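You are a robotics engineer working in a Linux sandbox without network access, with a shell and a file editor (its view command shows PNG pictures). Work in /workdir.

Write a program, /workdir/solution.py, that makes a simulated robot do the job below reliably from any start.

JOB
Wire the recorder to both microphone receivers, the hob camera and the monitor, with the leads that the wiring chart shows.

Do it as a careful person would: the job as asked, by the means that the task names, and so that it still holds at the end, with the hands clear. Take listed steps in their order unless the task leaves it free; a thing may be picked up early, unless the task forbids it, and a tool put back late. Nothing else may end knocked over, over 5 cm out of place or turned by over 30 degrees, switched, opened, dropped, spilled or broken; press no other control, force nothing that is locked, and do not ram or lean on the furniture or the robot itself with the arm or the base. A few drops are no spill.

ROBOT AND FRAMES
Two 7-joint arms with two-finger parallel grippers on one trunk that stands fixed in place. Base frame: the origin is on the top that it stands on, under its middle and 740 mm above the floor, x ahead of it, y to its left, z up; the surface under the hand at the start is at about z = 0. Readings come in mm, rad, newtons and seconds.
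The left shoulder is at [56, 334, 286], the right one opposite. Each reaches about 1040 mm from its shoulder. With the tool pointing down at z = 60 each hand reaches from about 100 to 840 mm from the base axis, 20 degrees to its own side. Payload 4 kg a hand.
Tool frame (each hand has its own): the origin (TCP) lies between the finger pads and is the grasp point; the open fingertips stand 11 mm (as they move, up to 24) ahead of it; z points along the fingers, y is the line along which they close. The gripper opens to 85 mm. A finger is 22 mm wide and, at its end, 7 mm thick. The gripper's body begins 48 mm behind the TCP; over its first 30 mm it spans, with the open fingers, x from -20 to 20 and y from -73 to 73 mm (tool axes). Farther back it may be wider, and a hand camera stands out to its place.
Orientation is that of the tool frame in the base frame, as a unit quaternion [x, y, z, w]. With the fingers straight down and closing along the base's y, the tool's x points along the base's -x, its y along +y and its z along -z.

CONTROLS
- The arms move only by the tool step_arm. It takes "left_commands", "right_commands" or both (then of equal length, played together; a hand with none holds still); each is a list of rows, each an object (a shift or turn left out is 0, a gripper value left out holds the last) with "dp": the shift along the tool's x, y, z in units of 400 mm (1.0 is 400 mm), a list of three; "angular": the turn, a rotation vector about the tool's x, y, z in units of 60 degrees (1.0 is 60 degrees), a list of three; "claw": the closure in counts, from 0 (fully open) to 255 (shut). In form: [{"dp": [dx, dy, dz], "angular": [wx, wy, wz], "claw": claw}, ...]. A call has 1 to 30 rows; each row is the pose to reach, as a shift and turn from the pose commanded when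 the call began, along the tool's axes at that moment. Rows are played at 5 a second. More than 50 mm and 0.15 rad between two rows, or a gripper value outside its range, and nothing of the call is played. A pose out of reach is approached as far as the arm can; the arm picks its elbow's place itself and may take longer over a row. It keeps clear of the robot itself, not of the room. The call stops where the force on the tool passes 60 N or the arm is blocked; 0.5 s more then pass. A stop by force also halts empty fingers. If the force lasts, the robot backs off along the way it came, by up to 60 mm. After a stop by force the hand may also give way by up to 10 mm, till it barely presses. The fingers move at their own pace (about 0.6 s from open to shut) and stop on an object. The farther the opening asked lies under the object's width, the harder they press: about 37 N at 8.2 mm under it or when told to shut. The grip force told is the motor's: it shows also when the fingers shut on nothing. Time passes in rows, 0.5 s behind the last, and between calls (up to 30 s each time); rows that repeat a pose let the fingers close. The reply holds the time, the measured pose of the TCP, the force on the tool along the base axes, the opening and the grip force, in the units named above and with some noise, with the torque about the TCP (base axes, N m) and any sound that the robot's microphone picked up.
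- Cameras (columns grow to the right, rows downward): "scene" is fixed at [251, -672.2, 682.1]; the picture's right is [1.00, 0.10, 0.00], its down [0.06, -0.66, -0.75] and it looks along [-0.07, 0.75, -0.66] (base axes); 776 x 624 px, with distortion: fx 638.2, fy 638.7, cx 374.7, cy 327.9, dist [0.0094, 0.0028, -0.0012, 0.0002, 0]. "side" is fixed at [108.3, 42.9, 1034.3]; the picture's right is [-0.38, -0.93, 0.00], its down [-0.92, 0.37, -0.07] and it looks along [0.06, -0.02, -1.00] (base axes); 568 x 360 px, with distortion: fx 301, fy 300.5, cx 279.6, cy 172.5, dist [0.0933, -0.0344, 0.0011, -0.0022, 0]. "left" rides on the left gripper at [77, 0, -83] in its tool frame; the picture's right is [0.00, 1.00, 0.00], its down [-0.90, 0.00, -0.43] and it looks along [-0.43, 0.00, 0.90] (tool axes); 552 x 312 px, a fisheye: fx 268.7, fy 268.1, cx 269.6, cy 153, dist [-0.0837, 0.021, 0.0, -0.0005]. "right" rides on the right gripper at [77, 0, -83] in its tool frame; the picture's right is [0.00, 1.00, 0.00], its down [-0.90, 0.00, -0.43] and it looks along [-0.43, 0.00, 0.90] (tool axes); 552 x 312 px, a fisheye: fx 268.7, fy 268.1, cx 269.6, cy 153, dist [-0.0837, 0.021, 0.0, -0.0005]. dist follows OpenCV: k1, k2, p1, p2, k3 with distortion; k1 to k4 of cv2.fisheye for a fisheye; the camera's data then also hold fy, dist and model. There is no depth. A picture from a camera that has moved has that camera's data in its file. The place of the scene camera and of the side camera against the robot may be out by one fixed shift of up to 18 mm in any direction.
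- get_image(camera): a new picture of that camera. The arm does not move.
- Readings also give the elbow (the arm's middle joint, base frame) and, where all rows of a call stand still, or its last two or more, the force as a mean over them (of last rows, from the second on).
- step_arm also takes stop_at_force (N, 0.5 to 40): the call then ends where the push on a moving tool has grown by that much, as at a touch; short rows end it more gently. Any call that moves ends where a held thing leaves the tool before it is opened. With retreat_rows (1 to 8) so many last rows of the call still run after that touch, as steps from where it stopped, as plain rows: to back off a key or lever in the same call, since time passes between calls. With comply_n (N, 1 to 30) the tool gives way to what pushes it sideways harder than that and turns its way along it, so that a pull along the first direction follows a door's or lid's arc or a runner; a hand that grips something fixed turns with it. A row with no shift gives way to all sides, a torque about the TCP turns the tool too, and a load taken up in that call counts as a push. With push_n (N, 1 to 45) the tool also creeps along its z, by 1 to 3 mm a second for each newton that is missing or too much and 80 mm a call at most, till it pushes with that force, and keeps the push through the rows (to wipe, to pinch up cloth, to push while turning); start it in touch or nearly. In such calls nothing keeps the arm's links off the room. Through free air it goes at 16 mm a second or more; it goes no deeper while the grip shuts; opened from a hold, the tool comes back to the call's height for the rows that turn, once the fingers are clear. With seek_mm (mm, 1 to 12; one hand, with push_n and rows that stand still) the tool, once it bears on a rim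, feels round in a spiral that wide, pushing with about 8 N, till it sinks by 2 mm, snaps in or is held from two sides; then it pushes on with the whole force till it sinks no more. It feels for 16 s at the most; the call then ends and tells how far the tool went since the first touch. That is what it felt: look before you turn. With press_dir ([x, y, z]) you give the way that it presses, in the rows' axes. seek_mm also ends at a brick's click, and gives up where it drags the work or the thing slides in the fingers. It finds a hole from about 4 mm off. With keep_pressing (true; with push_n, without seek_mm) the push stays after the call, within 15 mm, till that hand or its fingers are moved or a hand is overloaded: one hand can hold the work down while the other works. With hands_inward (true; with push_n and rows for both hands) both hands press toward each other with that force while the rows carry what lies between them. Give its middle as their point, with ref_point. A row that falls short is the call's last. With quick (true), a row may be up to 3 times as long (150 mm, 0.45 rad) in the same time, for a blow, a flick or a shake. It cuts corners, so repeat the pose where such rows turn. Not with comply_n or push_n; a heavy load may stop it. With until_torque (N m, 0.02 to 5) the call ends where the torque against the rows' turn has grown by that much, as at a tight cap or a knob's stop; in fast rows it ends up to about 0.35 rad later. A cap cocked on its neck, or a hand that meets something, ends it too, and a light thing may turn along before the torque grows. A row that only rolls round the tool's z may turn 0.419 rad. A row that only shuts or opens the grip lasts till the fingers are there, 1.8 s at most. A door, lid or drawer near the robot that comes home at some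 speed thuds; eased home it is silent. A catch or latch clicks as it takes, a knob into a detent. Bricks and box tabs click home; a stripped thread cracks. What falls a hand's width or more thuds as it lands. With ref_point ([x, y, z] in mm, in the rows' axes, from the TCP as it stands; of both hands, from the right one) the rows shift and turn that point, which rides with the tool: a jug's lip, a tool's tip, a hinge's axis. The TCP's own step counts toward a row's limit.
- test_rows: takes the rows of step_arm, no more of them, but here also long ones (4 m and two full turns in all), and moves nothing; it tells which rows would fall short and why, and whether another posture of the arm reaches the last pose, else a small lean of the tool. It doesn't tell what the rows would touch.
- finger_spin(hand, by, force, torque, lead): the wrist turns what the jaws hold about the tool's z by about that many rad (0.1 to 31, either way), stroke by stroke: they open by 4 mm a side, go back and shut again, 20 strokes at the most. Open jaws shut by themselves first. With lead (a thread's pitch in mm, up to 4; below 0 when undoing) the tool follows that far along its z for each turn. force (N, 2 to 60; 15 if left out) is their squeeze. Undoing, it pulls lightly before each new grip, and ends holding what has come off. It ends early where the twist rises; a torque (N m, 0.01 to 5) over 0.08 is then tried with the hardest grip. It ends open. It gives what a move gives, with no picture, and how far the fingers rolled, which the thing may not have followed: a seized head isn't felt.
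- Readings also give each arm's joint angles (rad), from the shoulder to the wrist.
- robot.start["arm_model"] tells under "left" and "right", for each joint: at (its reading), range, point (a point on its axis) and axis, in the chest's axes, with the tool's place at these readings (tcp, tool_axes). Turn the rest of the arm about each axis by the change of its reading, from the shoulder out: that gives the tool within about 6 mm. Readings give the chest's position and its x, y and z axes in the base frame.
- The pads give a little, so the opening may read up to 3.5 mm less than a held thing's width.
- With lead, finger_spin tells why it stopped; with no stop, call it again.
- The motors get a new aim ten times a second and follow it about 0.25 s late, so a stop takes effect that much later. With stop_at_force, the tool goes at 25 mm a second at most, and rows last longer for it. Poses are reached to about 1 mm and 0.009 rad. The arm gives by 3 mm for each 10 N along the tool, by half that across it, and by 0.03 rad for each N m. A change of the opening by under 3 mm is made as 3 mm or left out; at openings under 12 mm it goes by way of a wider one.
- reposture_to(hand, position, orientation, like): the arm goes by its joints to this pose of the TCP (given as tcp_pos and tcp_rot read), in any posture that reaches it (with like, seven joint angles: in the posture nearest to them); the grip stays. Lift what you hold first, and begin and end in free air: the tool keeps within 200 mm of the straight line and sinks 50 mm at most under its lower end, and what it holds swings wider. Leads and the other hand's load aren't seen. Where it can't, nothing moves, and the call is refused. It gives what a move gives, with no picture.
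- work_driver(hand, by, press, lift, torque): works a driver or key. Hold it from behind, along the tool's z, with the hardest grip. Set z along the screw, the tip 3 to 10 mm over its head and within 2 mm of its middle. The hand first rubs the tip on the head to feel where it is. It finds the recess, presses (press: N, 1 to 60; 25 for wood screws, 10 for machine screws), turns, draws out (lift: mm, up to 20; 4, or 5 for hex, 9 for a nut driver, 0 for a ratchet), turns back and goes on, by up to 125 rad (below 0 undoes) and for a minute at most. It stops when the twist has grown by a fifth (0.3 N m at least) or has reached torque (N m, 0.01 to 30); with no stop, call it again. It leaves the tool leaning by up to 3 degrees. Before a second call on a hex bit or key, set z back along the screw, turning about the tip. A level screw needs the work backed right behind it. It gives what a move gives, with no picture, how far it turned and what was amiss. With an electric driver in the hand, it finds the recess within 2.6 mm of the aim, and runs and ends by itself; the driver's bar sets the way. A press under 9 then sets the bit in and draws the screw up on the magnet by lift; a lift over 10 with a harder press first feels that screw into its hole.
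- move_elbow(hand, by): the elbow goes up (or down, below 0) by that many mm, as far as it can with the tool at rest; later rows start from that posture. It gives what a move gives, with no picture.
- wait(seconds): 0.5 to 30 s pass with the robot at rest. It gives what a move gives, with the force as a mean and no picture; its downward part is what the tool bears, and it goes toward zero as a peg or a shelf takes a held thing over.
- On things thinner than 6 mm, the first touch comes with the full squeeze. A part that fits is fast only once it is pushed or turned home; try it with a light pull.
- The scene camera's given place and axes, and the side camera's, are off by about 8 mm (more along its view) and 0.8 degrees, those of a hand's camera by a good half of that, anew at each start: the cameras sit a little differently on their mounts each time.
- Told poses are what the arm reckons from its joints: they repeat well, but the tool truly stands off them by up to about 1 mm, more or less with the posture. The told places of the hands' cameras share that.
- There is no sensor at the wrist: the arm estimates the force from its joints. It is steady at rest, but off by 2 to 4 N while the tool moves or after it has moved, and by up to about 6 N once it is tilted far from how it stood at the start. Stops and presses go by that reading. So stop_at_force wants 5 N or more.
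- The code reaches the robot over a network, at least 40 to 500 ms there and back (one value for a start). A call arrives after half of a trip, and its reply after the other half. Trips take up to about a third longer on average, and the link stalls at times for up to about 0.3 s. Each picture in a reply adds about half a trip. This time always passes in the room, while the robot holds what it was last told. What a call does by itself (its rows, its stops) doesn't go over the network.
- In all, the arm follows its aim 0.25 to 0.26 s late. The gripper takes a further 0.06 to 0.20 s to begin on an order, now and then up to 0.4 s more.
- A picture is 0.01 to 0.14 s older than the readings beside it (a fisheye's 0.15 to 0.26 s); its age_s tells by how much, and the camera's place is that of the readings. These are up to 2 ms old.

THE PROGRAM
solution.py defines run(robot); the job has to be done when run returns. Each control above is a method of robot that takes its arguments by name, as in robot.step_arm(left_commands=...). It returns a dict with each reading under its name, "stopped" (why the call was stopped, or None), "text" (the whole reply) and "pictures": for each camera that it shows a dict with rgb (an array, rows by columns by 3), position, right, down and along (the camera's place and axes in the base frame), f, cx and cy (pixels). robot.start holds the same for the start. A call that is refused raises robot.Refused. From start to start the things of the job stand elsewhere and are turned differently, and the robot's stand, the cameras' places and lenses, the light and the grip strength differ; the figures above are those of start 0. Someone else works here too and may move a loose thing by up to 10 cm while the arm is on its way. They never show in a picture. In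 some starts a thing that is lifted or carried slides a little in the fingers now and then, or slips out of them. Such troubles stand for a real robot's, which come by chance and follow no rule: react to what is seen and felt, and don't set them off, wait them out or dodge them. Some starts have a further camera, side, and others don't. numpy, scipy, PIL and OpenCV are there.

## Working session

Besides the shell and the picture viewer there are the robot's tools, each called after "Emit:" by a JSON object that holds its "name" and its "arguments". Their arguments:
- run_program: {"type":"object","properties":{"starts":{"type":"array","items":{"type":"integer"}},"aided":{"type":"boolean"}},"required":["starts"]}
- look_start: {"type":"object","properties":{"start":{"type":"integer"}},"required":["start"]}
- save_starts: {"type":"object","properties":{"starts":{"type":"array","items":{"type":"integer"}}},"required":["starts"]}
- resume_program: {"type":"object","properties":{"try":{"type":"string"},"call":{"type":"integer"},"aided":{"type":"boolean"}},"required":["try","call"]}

Start 0 reads:
clock: 0.0
left_tcp_pos: [396.7, 230.7, 340.2]
left_tcp_rot: [0.0, 1.0, 0.001, -0.001]
left_wrist_force: [0.0, 0.0, 0.0]
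left_torque: [0.0, 0.0, 0.0]
left_width: 85.3
left_gripper_force: 0.1
left_joint angles: [-0.745, 0.487, -1.566, 1.618, 0.489, 1.529, 2.299]
left_elbow: [193.1, 468.0, 660.9]
right_tcp_pos: [418.2, -191.3, 376.2]
right_tcp_rot: [-0.001, 1.0, 0.0, 0.0]
right_wrist_force: [0.0, 0.0, 0.0]
right_torque: [0.0, 0.0, 0.0]
right_width: 85.3
right_gripper_force: 0.1
right_joint angles: [-0.279, 0.257, -0.853, 1.433, 0.192, 1.538, 2.58]
right_elbow: [156.0, -365.0, 694.0]
chest position: [-0.1, -0.2, 285.7]
chest axes: [[1.0, 0.0004, 0.0], [-0.0004, 1.0, 0.0], [0.0, 0.0, 1.0]]
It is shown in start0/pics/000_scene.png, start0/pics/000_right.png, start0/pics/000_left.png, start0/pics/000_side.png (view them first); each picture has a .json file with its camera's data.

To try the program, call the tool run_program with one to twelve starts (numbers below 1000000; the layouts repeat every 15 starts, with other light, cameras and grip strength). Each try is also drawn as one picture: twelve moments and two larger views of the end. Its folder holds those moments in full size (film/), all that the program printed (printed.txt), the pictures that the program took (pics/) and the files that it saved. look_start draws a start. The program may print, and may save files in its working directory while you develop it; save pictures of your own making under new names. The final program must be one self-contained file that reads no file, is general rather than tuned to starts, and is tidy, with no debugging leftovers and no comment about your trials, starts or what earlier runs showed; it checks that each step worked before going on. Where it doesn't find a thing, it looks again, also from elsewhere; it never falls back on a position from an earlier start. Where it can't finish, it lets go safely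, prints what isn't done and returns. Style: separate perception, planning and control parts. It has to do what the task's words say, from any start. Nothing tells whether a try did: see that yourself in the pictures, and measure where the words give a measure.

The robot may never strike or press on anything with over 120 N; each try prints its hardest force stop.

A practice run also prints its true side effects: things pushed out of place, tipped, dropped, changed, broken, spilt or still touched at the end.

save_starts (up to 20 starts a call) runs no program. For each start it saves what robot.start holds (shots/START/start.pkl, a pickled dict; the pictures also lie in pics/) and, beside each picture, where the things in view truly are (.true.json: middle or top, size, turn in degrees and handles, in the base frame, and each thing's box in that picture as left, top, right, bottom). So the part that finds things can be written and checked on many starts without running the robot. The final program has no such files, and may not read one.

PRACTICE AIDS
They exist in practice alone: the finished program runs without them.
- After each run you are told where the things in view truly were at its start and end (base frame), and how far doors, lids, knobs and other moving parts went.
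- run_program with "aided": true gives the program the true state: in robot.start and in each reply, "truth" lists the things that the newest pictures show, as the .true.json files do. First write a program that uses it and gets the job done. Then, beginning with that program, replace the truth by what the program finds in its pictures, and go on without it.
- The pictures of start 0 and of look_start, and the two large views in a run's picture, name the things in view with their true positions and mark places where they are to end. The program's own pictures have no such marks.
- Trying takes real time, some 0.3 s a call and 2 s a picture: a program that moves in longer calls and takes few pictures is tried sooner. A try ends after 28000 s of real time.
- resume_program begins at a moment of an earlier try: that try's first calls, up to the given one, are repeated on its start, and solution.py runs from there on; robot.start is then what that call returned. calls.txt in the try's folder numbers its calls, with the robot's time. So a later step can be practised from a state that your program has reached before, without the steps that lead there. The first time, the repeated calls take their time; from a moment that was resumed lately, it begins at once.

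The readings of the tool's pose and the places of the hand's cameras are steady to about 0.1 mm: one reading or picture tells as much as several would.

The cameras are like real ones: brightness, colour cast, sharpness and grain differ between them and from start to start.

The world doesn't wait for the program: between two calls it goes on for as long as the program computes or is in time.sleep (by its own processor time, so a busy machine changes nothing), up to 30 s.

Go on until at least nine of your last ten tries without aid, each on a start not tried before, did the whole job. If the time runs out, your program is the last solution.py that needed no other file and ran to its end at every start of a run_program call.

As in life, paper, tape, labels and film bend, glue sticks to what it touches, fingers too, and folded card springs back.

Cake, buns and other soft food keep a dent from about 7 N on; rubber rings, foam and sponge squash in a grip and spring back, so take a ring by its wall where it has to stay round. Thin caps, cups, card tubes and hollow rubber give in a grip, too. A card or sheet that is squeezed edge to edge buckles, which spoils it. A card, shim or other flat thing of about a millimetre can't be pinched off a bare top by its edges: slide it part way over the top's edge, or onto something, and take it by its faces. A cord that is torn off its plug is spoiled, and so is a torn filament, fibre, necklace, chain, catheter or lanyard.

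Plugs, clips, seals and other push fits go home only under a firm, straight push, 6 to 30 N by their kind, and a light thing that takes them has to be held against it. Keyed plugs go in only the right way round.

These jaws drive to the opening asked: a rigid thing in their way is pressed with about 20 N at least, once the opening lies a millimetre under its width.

```bash
cd /workdir; ls -laR . | head -50; for f in start0/pics/*.json; do echo $f; cat $f; echo; done; nproc; free -g; python3 -V
```

```text
.:
total 16
drwxr-xr-x  4 agent agent 4096 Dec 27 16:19 .
drwxr-xr-x 22 root  root  4096 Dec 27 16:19 ..
drwxr-xr-x  2 agent agent 4096 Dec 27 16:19 pics
drwxr-xr-x  3 agent agent 4096 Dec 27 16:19 start0

./pics:
total 8
drwxr-xr-x 2 agent agent 4096 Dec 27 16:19 .
drwxr-xr-x 4 agent agent 4096 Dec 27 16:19 ..

./start0:
total 12
drwxr-xr-x 3 agent agent 4096 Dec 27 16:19 .
drwxr-xr-x 4 agent agent 4096 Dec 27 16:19 ..
drwxr-xr-x 2 agent agent 4096 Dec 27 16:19 pics

./start0/pics:
total 1472
drwxr-xr-x 2 agent agent   4096 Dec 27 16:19 .
drwxr-xr-x 3 agent agent   4096 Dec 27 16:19 ..
-rw-r--r-- 1 agent agent    264 Jan  1  1970 000_left.json
-rw-r--r-- 1 agent agent 263873 Jan  1  1970 000_left.png
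-rw-r--r-- 1 agent agent    267 Jan  1  1970 000_right.json
-rw-r--r-- 1 agent agent 265697 Jan  1  1970 000_right.png
-rw-r--r-- 1 agent agent    273 Jan  1  1970 000_scene.json
-rw-r--r-- 1 agent agent 653105 Jan  1  1970 000_scene.png
-rw-r--r-- 1 agent agent    275 Jan  1  1970 000_side.json
-rw-r--r-- 1 agent agent 291371 Jan  1  1970 000_side.png
start0/pics/000_left.json
{"position": [319.6, 230.3, 422.1], "right": [0.002, 1.0, 0.0035], "down": [0.9025, -0.0033, 0.4306], "along": [0.4306, 0.0023, -0.9025], "f": 268.7, "cx": 269.6, "cy": 153.0, "fy": 268.1, "dist": [-0.0837, 0.021, 0.0, -0.0005], "model": "fisheye", "age_s": 0.236}
start0/pics/000_right.json
{"position": [340.4, -191.9, 459.5], "right": [-0.0009, 1.0, 0.0023], "down": [0.9018, -0.0002, 0.4322], "along": [0.4322, 0.0024, -0.9018], "f": 268.7, "cx": 269.6, "cy": 153.0, "fy": 268.1, "dist": [-0.0837, 0.021, 0.0, -0.0005], "model": "fisheye", "age_s": 0.204}
start0/pics/000_scene.json
{"position": [251.0, -672.2, 682.1], "right": [0.9953, 0.0965, 0.0], "down": [0.0638, -0.6581, -0.7502], "along": [-0.0724, 0.7467, -0.6612], "f": 638.2, "cx": 374.7, "cy": 327.9, "fy": 638.7, "dist": [0.0094, 0.0028, -0.0012, 0.0002, 0], "model": "radial", "age_s": 0.027}
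start0/pics/000_side.json
{"position": [108.3, 42.9, 1034.3], "right": [-0.3752, -0.9269, 0.0], "down": [-0.9249, 0.3744, -0.0655], "along": [0.0607, -0.0246, -0.9979], "f": 301.0, "cx": 279.6, "cy": 172.5, "fy": 300.5, "dist": [0.0933, -0.0344, 0.0011, -0.0022, 0], "model": "radial", "age_s": 0.027}
2
               total        used        free      shared  buff/cache   available
Mem:               3           0           3           0           0           3
Swap:              0           0           0
Python 3.13.15
```

View /workdir/start0/pics/000_scene.png

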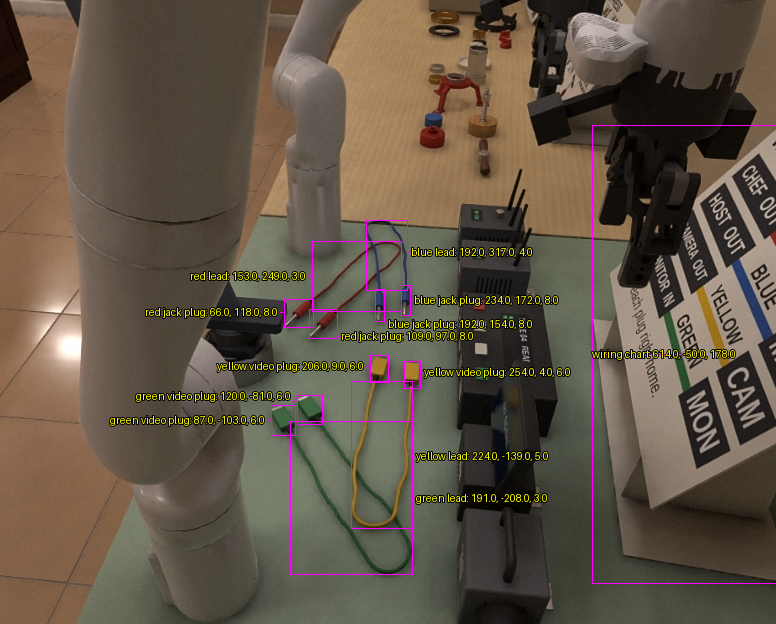

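View /workdir/start0/pics/000_right.png

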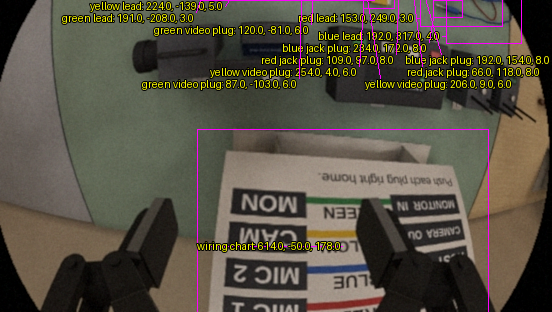

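View /workdir/start0/pics/000_left.png

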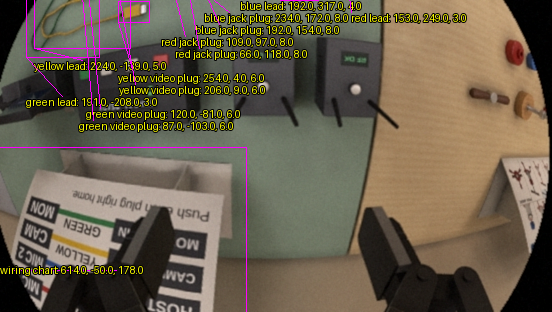

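View /workdir/start0/pics/000_side.png

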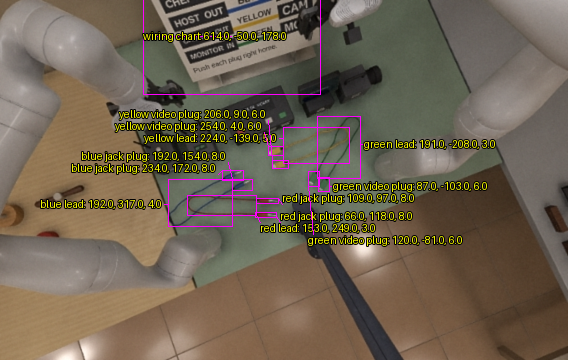

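Emit:
{"name": "save_starts", "arguments": {"starts": [0,1,2,3,4,5,6,7,8,9,10,11,12,13,14]}}

```text
shots/0: start.pkl, pics/000_scene.true.json, pics/000_right.true.json, pics/000_left.true.json, pics/000_side.true.json
shots/1: start.pkl, pics/000_scene.true.json, pics/000_right.true.json, pics/000_left.true.json, pics/000_side.true.json
shots/2: start.pkl, pics/000_scene.true.json, pics/000_right.true.json, pics/000_left.true.json, pics/000_side.true.json
shots/3: start.pkl, pics/000_scene.true.json, pics/000_right.true.json, pics/000_left.true.json, pics/000_side.true.json
shots/4: start.pkl, pics/000_scene.true.json, pics/000_right.true.json, pics/000_left.true.json, pics/000_side.true.json
shots/5: start.pkl, pics/000_scene.true.json, pics/000_right.true.json, pics/000_left.true.json, pics/000_side.true.json
shots/6: start.pkl, pics/000_scene.true.json, pics/000_right.true.json, pics/000_left.true.json, pics/000_side.true.json
shots/7: start.pkl, pics/000_scene.true.json, pics/000_right.true.json, pics/000_left.true.json, pics/000_side.true.json
shots/8: start.pkl, pics/000_scene.true.json, pics/000_right.true.json, pics/000_left.true.json, pics/000_side.true.json
shots/9: start.pkl, pics/000_scene.true.json, pics/000_right.true.json, pics/000_left.true.json, pics/000_side.true.json
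shots/10: start.pkl, pics/000_scene.true.json, pics/000_right.true.json, pics/000_left.true.json, pics/000_side.true.json
shots/11: start.pkl, pics/000_scene.true.json, pics/000_right.true.json, pics/000_left.true.json, pics/000_side.true.json
shots/12: start.pkl, pics/000_scene.true.json, pics/000_right.true.json, pics/000_left.true.json, pics/000_side.true.json
shots/13: start.pkl, pics/000_scene.true.json, pics/000_right.true.json, pics/000_left.true.json, pics/000_side.true.json
shots/14: start.pkl, pics/000_scene.true.json, pics/000_right.true.json, pics/000_left.true.json, pics/000_side.true.json
```

```bash
cd /workdir; ls shots/0 shots/0/pics; cat shots/0/pics/000_scene.true.json; echo; python3 -c "
import pickle
d=pickle.load(open('shots/0/start.pkl','rb'))
for k,v in d.items():
    if k=='pictures':
        for c,p in v.items(): print(c,{a:(b if a!='rgb' else b.shape) for a,b in p.items()})
    else: print(k,repr(v))
"; pip list 2>/dev/null
```

```text
shots/0:
pics
start.pkl

shots/0/pics:
000_left.json
000_left.png
000_left.true.json
000_right.json
000_right.png
000_right.true.json
000_scene.json
000_scene.png
000_scene.true.json
000_side.json
000_side.png
000_side.true.json
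{"time_s": 0.0, "things": [{"name": "blue lead", "centre": [192.0, 317.0, 4.0], "corners": [[151.0, 411.0, 3.0], [189.0, 189.0, 8.0], [233.0, 207.0, 7.0], [186.0, 420.0, 2.0]], "top_z": 8.0, "box": [366, 220, 407, 290]}, {"name": "blue jack plug", "centre": [234.0, 172.0, 8.0], "size": [15.0, 15.0, 74.0], "yaw": -178.0, "tilt": 90, "foot_top_z": [0.0, 15.0], "box": [401, 285, 410, 315]}, {"name": "blue jack plug", "centre": [192.0, 154.0, 8.0], "size": [15.0, 15.0, 74.0], "yaw": -175.0, "tilt": 89, "foot_top_z": [-1.0, 16.0], "box": [375, 289, 384, 321]}, {"name": "red lead", "centre": [153.0, 249.0, 3.0], "corners": [[81.0, 150.0, 7.0], [124.0, 129.0, 7.0], [215.0, 331.0, 2.0], [183.0, 347.0, 2.0]], "top_z": 7.0, "box": [312, 241, 401, 311]}, {"name": "red jack plug", "centre": [109.0, 97.0, 8.0], "size": [15.0, 15.0, 74.0], "yaw": 155.0, "tilt": 90, "foot_top_z": [0.0, 15.0], "box": [309, 309, 337, 338]}, {"name": "red jack plug", "centre": [66.0, 118.0, 8.0], "size": [15.0, 15.0, 74.0], "yaw": 156.0, "tilt": 90, "foot_top_z": [0.0, 15.0], "box": [284, 299, 313, 327]}, {"name": "yellow lead", "centre": [224.0, -139.0, 5.0], "corners": [[202.0, -241.0, 7.0], [242.0, -241.0, 7.0], [255.0, -20.0, 6.0], [203.0, -16.0, 6.0]], "top_z": 7.0, "box": [351, 381, 412, 528]}, {"name": "yellow video plug", "centre": [254.0, 4.0, 6.0], "size": [21.0, 12.0, 53.0], "yaw": 0.0, "tilt": 90, "foot_top_z": [0.0, 12.0], "box": [404, 361, 420, 388]}, {"name": "yellow video plug", "centre": [206.0, 9.0, 6.0], "size": [21.0, 12.0, 53.0], "yaw": -7.0, "tilt": 90, "foot_top_z": [0.0, 12.0], "box": [370, 355, 388, 382]}, {"name": "green lead", "centre": [191.0, -208.0, 3.0], "corners": [[101.0, -123.0, 6.0], [241.0, -302.0, 2.0], [268.0, -275.0, 2.0], [135.0, -100.0, 6.0]], "top_z": 6.0, "box":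 [290, 421, 412, 574]}, {"name": "green video plug", "centre": [120.0, -81.0, 6.0], "size": [21.0, 12.0, 53.0], "yaw": 38.0, "tilt": 90, "foot_top_z": [0.0, 12.0], "box": [297, 395, 322, 424]}, {"name": "green video plug", "centre": [87.0, -103.0, 6.0], "size": [21.0, 12.0, 53.0], "yaw": 35.0, "tilt": 90, "foot_top_z": [0.0, 12.0], "box": [271, 405, 295, 435]}, {"name": "wiring chart", "centre": [614.0, -50.0, 178.0], "size": [420.0, 180.0, 355.0], "yaw": -94.0, "tilt": 0, "foot_top_z": [0.0, 355.0], "box": [592, 125, 782, 583]}]}
stopped None
text 'clock: 0.0\nleft_tcp_pos: [396.7, 230.7, 340.2]\nleft_tcp_rot: [0.0, 1.0, 0.001, -0.001]\nleft_wrist_force: [0.0, 0.0, 0.0]\nleft_torque: [0.0, 0.0, 0.0]\nleft_width: 85.3\nleft_gripper_force: 0.1\nleft_joint angles: [-0.745, 0.487, -1.566, 1.618, 0.489, 1.529, 2.299]\nleft_elbow: [193.1, 468.0, 660.9]\nright_tcp_pos: [418.2, -191.3, 376.2]\nright_tcp_rot: [-0.001, 1.0, 0.0, 0.0]\nright_wrist_force: [0.0, 0.0, 0.0]\nright_torque: [0.0, 0.0, 0.0]\nright_width: 85.3\nright_gripper_force: 0.1\nright_joint angles: [-0.279, 0.257, -0.853, 1.433, 0.192, 1.538, 2.58]\nright_elbow: [156.0, -365.0, 694.0]\nchest position: [-0.1, -0.2, 285.7]\nchest axes: [[1.0, 0.0004, 0.0], [-0.0004, 1.0, 0.0], [0.0, 0.0, 1.0]]'
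clock 0.0
left_tcp_pos [396.7, 230.7, 340.2]
left_tcp_rot [0.0, 1.0, 0.001, -0.001]
left_wrist_force [0.0, 0.0, 0.0]
left_torque [0.0, 0.0, 0.0]
left_width 85.3
left_gripper_force 0.1
left_joint angles [-0.745, 0.487, -1.566, 1.618, 0.489, 1.529, 2.299]
left_elbow [193.1, 468.0, 660.9]
right_tcp_pos [418.2, -191.3, 376.2]
right_tcp_rot [-0.001, 1.0, 0.0, 0.0]
right_wrist_force [0.0, 0.0, 0.0]
right_torque [0.0, 0.0, 0.0]
right_width 85.3
right_gripper_force 0.1
right_joint angles [-0.279, 0.257, -0.853, 1.433, 0.192, 1.538, 2.58]
right_elbow [156.0, -365.0, 694.0]
chest position [-0.1, -0.2, 285.7]
chest axes [[1.0, 0.0004, 0.0], [-0.0004, 1.0, 0.0], [0.0, 0.0, 1.0]]
scene {'position': array([ 251. , -672.2,  682.1]), 'right': array([0.9953, 0.0965, 0.    ]), 'down': array([ 0.0638, -0.6581, -0.7502]), 'along': array([-0.0724,  0.7467, -0.6612]), 'f': 638.2, 'cx': 374.7, 'cy': 327.9, 'fy': 638.7, 'dist': array([ 0.0094,  0.0028, -0.0012,  0.0002,  0.    ]), 'model': 'radial', 'age_s': 0.027, 'rgb': (624, 776, 3)}
right {'position': array([ 340.4, -191.9,  459.5]), 'right': array([-9.0e-04,  1.0e+00,  2.3e-03]), 'down': array([ 9.018e-01, -2.000e-04,  4.322e-01]), 'along': array([ 0.4322,  0.0024, -0.9018]), 'f': 268.7, 'cx': 269.6, 'cy': 153.0, 'fy': 268.1, 'dist': array([-0.0837,  0.021 ,  0.    , -0.0005]), 'model': 'fisheye', 'age_s': 0.204, 'rgb': (312, 552, 3)}
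left {'position': array([319.6, 230.3, 422.1]), 'right': array([0.002 , 1.    , 0.0035]), 'down': array([ 0.9025, -0.0033,  0.4306]), 'along': array([ 0.4306,  0.0023, -0.9025]), 'f': 268.7, 'cx': 269.6, 'cy': 153.0, 'fy': 268.1, 'dist': array([-0.0837,  0.021 ,  0.    , -0.0005]), 'model': 'fisheye', 'age_s': 0.236, 'rgb': (312, 552, 3)}
side {'position': array([ 108.3,   42.9, 1034.3]), 'right': array([-0.3752, -0.9269,  0.    ]), 'down': array([-0.9249,  0.3744, -0.0655]), 'along': array([ 0.0607, -0.0246, -0.9979]), 'f': 301.0, 'cx': 279.6, 'cy': 172.5, 'fy': 300.5, 'dist': array([ 0.0933, -0.0344,  0.0011, -0.0022,  0.    ]), 'model': 'radial', 'age_s': 0.027, 'rgb': (360, 568, 3)}
arm_model {'left': {'at': [-0.74526, 0.48747, -1.56573, 1.61844, 0.48869, 1.52856, 2.2993], 'range': [[-3.05433, 3.05433], [-2.19911, 2.19911], [-3.05433, 3.05433], [0.03491, 2.53073], [-3.05433, 3.05433], [-2.04204, 2.04204], [-3.05433, 3.05433]], 'point': [[60.0, 330.0, -128.3], [56.4, 334.0, 0.0], [124.4, 405.4, 185.9], [192.7, 468.4, 374.8], [327.1, 309.0, 368.5], [397.3, 229.9, 363.8], [397.0, 230.1, 196.3]], 'axis': [[0.0, 0.0, -1.0], [-0.6781, 0.735, 0.0], [0.3442, 0.3176, 0.8836], [0.6459, 0.6029, -0.4683], [0.6642, -0.7462, -0.0445], [0.747, 0.6649, 0.0008], [-0.0009, 0.0022, -1.0]], 'slides': [False, False, False, False, False, False, False], 'tcp': [396.9, 230.4, 54.3], 'tool_axes': [[-1.0, 0.0011, 0.001], [0.0011, 1.0, 0.0022], [-0.0009, 0.0022, -1.0]]}, 'right': {'at': [-0.27855, 0.25569, -0.85294, 1.43239, 0.19146, 1.53851, 2.5789], 'range': [[-3.05433, 3.05433], [-2.19911, 2.19911], [-3.05433, 3.05433], [0.03491, 2.53073], [-3.05433, 3.05433], [-2.04204, 2.04204], [-3.05433, 3.05433]], 'point': [[60.0, -330.0, -128.3], [58.5, -335.2, 0.0], [107.9, -355.9, 203.6], [155.8, -365.2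, 408.3], [328.5, -248.6, 403.0], [417.9, -191.8, 399.7], [417.9, -191.5, 232.2]], 'axis': [[0.0, 0.0, 1.0], [0.2749, 0.9615, 0.0], [-0.2432, 0.0695, -0.9675], [-0.5198, 0.8328, 0.1905], [-0.8447, -0.5344, 0.0314], [-0.5346, 0.8451, 0.0003], [-0.0007, -0.0008, 1.0]], 'slides': [False, False, False, False, False, False, False], 'tcp': [418.0, -191.4, 90.2], 'tool_axes': [[-1.0, -0.0013, -0.0007], [-0.0013, 1.0, 0.0008], [0.0007, 0.0008, -1.0]]}}
```

```bash
cd /workdir; python3 -m pip list 2>/dev/null; python3 -c "import cv2,scipy,numpy,PIL;print(cv2.__version__,scipy.__version__,numpy.__version__,PIL.__version__)"; which gcc g++ cc tesseract; fc-list | head; mkdir -p tmp; cat > tmp/m.py <<'E'
import pickle,cv2,numpy as np,json
ims=[]
for s in range(15):
    d=pickle.load(open(f'shots/{s}/start.pkl','rb'))
    print(s,d['left_tcp_pos'],d['right_tcp_pos'],d['left_tcp_rot'],d['chest position'],{c:(p['rgb'].shape,np.round(p['position']).tolist(),p['f']) for c,p in d['pictures'].items()})
    im=d['pictures']['scene']['rgb'][:,:,::-1]
    im=cv2.resize(im,(776,624)); cv2.putText(im,str(s),(10,30),0,1,(0,255,255),2)
    ims.append(im)
ims.append(ims[0]*0)
for k in range(4):
    a=ims[4*k:4*k+4]
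    cv2.imwrite(f'tmp/scene{k}.png',np.vstack([np.hstack(a[:2]),np.hstack(a[2:])]))
E
python3 tmp/m.py
```

```text
4.12.0 1.16.1 2.3.5 12.3.0
0 [396.7, 230.7, 340.2] [418.2, -191.3, 376.2] [0.0, 1.0, 0.001, -0.001] [-0.1, -0.2, 285.7] {'scene': ((624, 776, 3), [251.0, -672.0, 682.0], 638.2), 'right': ((312, 552, 3), [340.0, -192.0, 460.0], 268.7), 'left': ((312, 552, 3), [320.0, 230.0, 422.0], 268.7), 'side': ((360, 568, 3), [108.0, 43.0, 1034.0], 301.0)}
1 [398.1, 229.8, 294.1] [430.1, -160.6, 344.2] [0.0, 1.0, 0.0, 0.0] [0.1, -0.1, 285.8] {'scene': ((624, 776, 3), [-197.0, 498.0, 762.0], 707.7), 'right': ((312, 552, 3), [352.0, -160.0, 428.0], 268.7), 'left': ((312, 552, 3), [321.0, 230.0, 376.0], 268.7), 'side': ((360, 568, 3), [140.0, -682.0, 671.0], 415.0)}
2 [423.8, 178.5, 328.2] [441.5, -128.7, 279.8] [-0.001, 1.0, 0.0, 0.0] [-0.1, -0.2, 285.7] {'scene': ((624, 776, 3), [213.0, 711.0, 679.0], 674.3), 'right': ((312, 552, 3), [364.0, -128.0, 364.0], 268.7), 'left': ((312, 552, 3), [346.0, 179.0, 410.0], 268.7), 'side': ((360, 568, 3), [79.0, 115.0, 1028.0], 416.0)}
3 [403.9, 220.0, 366.6] [445.5, -114.0, 284.1] [-0.001, 1.0, 0.0, 0.0] [0.1, -0.1, 286.0] {'scene': ((624, 776, 3), [206.0, 706.0, 761.0], 619.8), 'right': ((312, 552, 3), [370.0, -114.0, 368.0], 268.7), 'left': ((312, 552, 3), [328.0, 220.0, 448.0], 268.7), 'side': ((360, 568, 3), [-249.0, -482.0, 762.0], 452.9)}
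4 [330.2, 179.8, 376.1] [494.2, -227.1, 302.1] [0.0, 1.0, 0.0, 0.0] [-0.1, -0.0, 285.8] {'scene': ((624, 776, 3), [-402.0, -541.0, 449.0], 679.1), 'right': ((312, 552, 3), [418.0, -228.0, 386.0], 268.7), 'left': ((312, 552, 3), [254.0, 179.0, 458.0], 268.7), 'side': ((360, 568, 3), [120.0, -1.0, 1050.0], 308.0)}
5 [446.5, 485.6, 374.3] [372.6, 52.2, 326.0] [0.001, 1.0, -0.001, 0.001] [-0.2, 0.1, 286.0] {'scene': ((624, 776, 3), [-231.0, 1008.0, 527.0], 738.5), 'right': ((312, 552, 3), [295.0, 52.0, 410.0], 268.7), 'left': ((312, 552, 3), [369.0, 486.0, 456.0], 268.7), 'side': ((360, 568, 3), [-1034.0, 1175.0, 810.0], 492.0)}
6 [447.2, 628.9, 312.6] [372.2, 54.3, 334.3] [0.0, 1.0, 0.0, 0.0] [0.2, 0.0, 285.9] {'scene': ((624, 776, 3), [-138.0, 1095.0, 332.0], 669.8), 'right': ((312, 552, 3), [294.0, 54.0, 418.0], 268.7), 'left': ((312, 552, 3), [370.0, 628.0, 394.0], 268.7), 'side': ((360, 568, 3), [-71.0, -347.0, 673.0], 430.5)}
7 [425.3, 174.7, 309.9] [444.6, -116.5, 312.8] [0.0, 1.0, 0.0, 0.0] [0.0, -0.0, 285.9] {'scene': ((624, 776, 3), [-429.0, 518.0, 473.0], 662.9), 'right': ((312, 552, 3), [368.0, -117.0, 396.0], 268.7), 'left': ((312, 552, 3), [349.0, 174.0, 392.0], 268.7), 'side': ((360, 568, 3), [124.0, -189.0, 1019.0], 381.8)}
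8 [61.8, 675.6, 362.0] [374.4, 35.2, 322.1] [0.0, 1.0, -0.001, 0.0] [-0.0, 0.1, 285.7] {'scene': ((624, 776, 3), [-445.0, 1309.0, 380.0], 865.2), 'right': ((312, 552, 3), [297.0, 36.0, 406.0], 268.7), 'left': ((312, 552, 3), [-15.0, 676.0, 444.0], 268.7), 'side': ((360, 568, 3), [-143.0, -253.0, 692.0], 474.1)}
9 [422.8, 179.6, 335.6] [418.8, -190.6, 349.7] [-0.001, 1.0, 0.0, 0.001] [0.1, 0.1, 285.6] {'scene': ((624, 776, 3), [155.0, -697.0, 646.0], 628.0), 'right': ((312, 552, 3), [342.0, -191.0, 434.0], 268.7), 'left': ((312, 552, 3), [346.0, 179.0, 417.0], 268.7), 'side': ((360, 568, 3), [114.0, -85.0, 1030.0], 332.1)}
10 [415.6, 196.7, 372.4] [361.2, -105.4, 359.0] [0.0, 1.0, 0.0, 0.001] [-0.1, 0.0, 285.7] {'scene': ((624, 776, 3), [280.0, -561.0, 808.0], 638.6), 'right': ((312, 552, 3), [284.0, -105.0, 443.0], 268.7), 'left': ((312, 552, 3), [339.0, 197.0, 454.0], 268.7), 'side': ((360, 568, 3), [80.0, 222.0, 1007.0], 421.6)}
11 [393.9, 464.6, 342.8] [451.7, 83.4, 317.3] [-0.001, 1.0, 0.0, -0.001] [-0.1, 0.1, 285.8] {'scene': ((624, 776, 3), [-106.0, -420.0, 515.0], 718.5), 'right': ((312, 552, 3), [375.0, 84.0, 401.0], 268.7), 'left': ((312, 552, 3), [317.0, 465.0, 425.0], 268.7), 'side': ((360, 568, 3), [277.0, 102.0, 1020.0], 417.8)}
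12 [401.0, 225.6, 288.0] [439.7, -135.1, 285.8] [-0.001, 1.0, -0.001, 0.0] [-0.1, 0.1, 285.7] {'scene': ((624, 776, 3), [-174.0, -360.0, 855.0], 656.5), 'right': ((312, 552, 3), [363.0, -134.0, 370.0], 268.7), 'left': ((312, 552, 3), [324.0, 226.0, 370.0], 268.7), 'side': ((360, 568, 3), [-68.0, 28.0, 1360.0], 492.0)}
13 [401.8, 223.1, 327.1] [504.6, -199.4, 280.1] [0.0, 1.0, 0.0, -0.001] [0.0, -0.2, 285.6] {'scene': ((624, 776, 3), [141.0, -737.0, 526.0], 604.3), 'right': ((312, 552, 3), [427.0, -200.0, 364.0], 268.7), 'left': ((312, 552, 3), [324.0, 223.0, 409.0], 268.7), 'side': ((360, 568, 3), [-43.0, -211.0, 954.0], 313.9)}
14 [459.7, 289.0, 335.4] [430.9, -160.3, 322.4] [0.0, 1.0, -0.001, 0.001] [0.2, 0.0, 285.8] {'scene': ((624, 776, 3), [-174.0, 424.0, 826.0], 604.5), 'right': ((312, 552, 3), [353.0, -160.0, 406.0], 268.7), 'left': ((312, 552, 3), [383.0, 290.0, 417.0], 268.7), 'side': ((360, 568, 3), [10.0, -232.0, 974.0], 295.7)}which: no gcc in (/usr/local/sbin:/usr/local/bin:/usr/sbin:/usr/bin:/sbin:/bin)
which: no g++ in (/usr/local/sbin:/usr/local/bin:/usr/sbin:/usr/bin:/sbin:/bin)
which: no cc in (/usr/local/sbin:/usr/local/bin:/usr/sbin:/usr/bin:/sbin:/bin)
which: no tesseract in (/usr/local/sbin:/usr/local/bin:/usr/sbin:/usr/bin:/sbin:/bin)
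bash: fc-list: command not found
```

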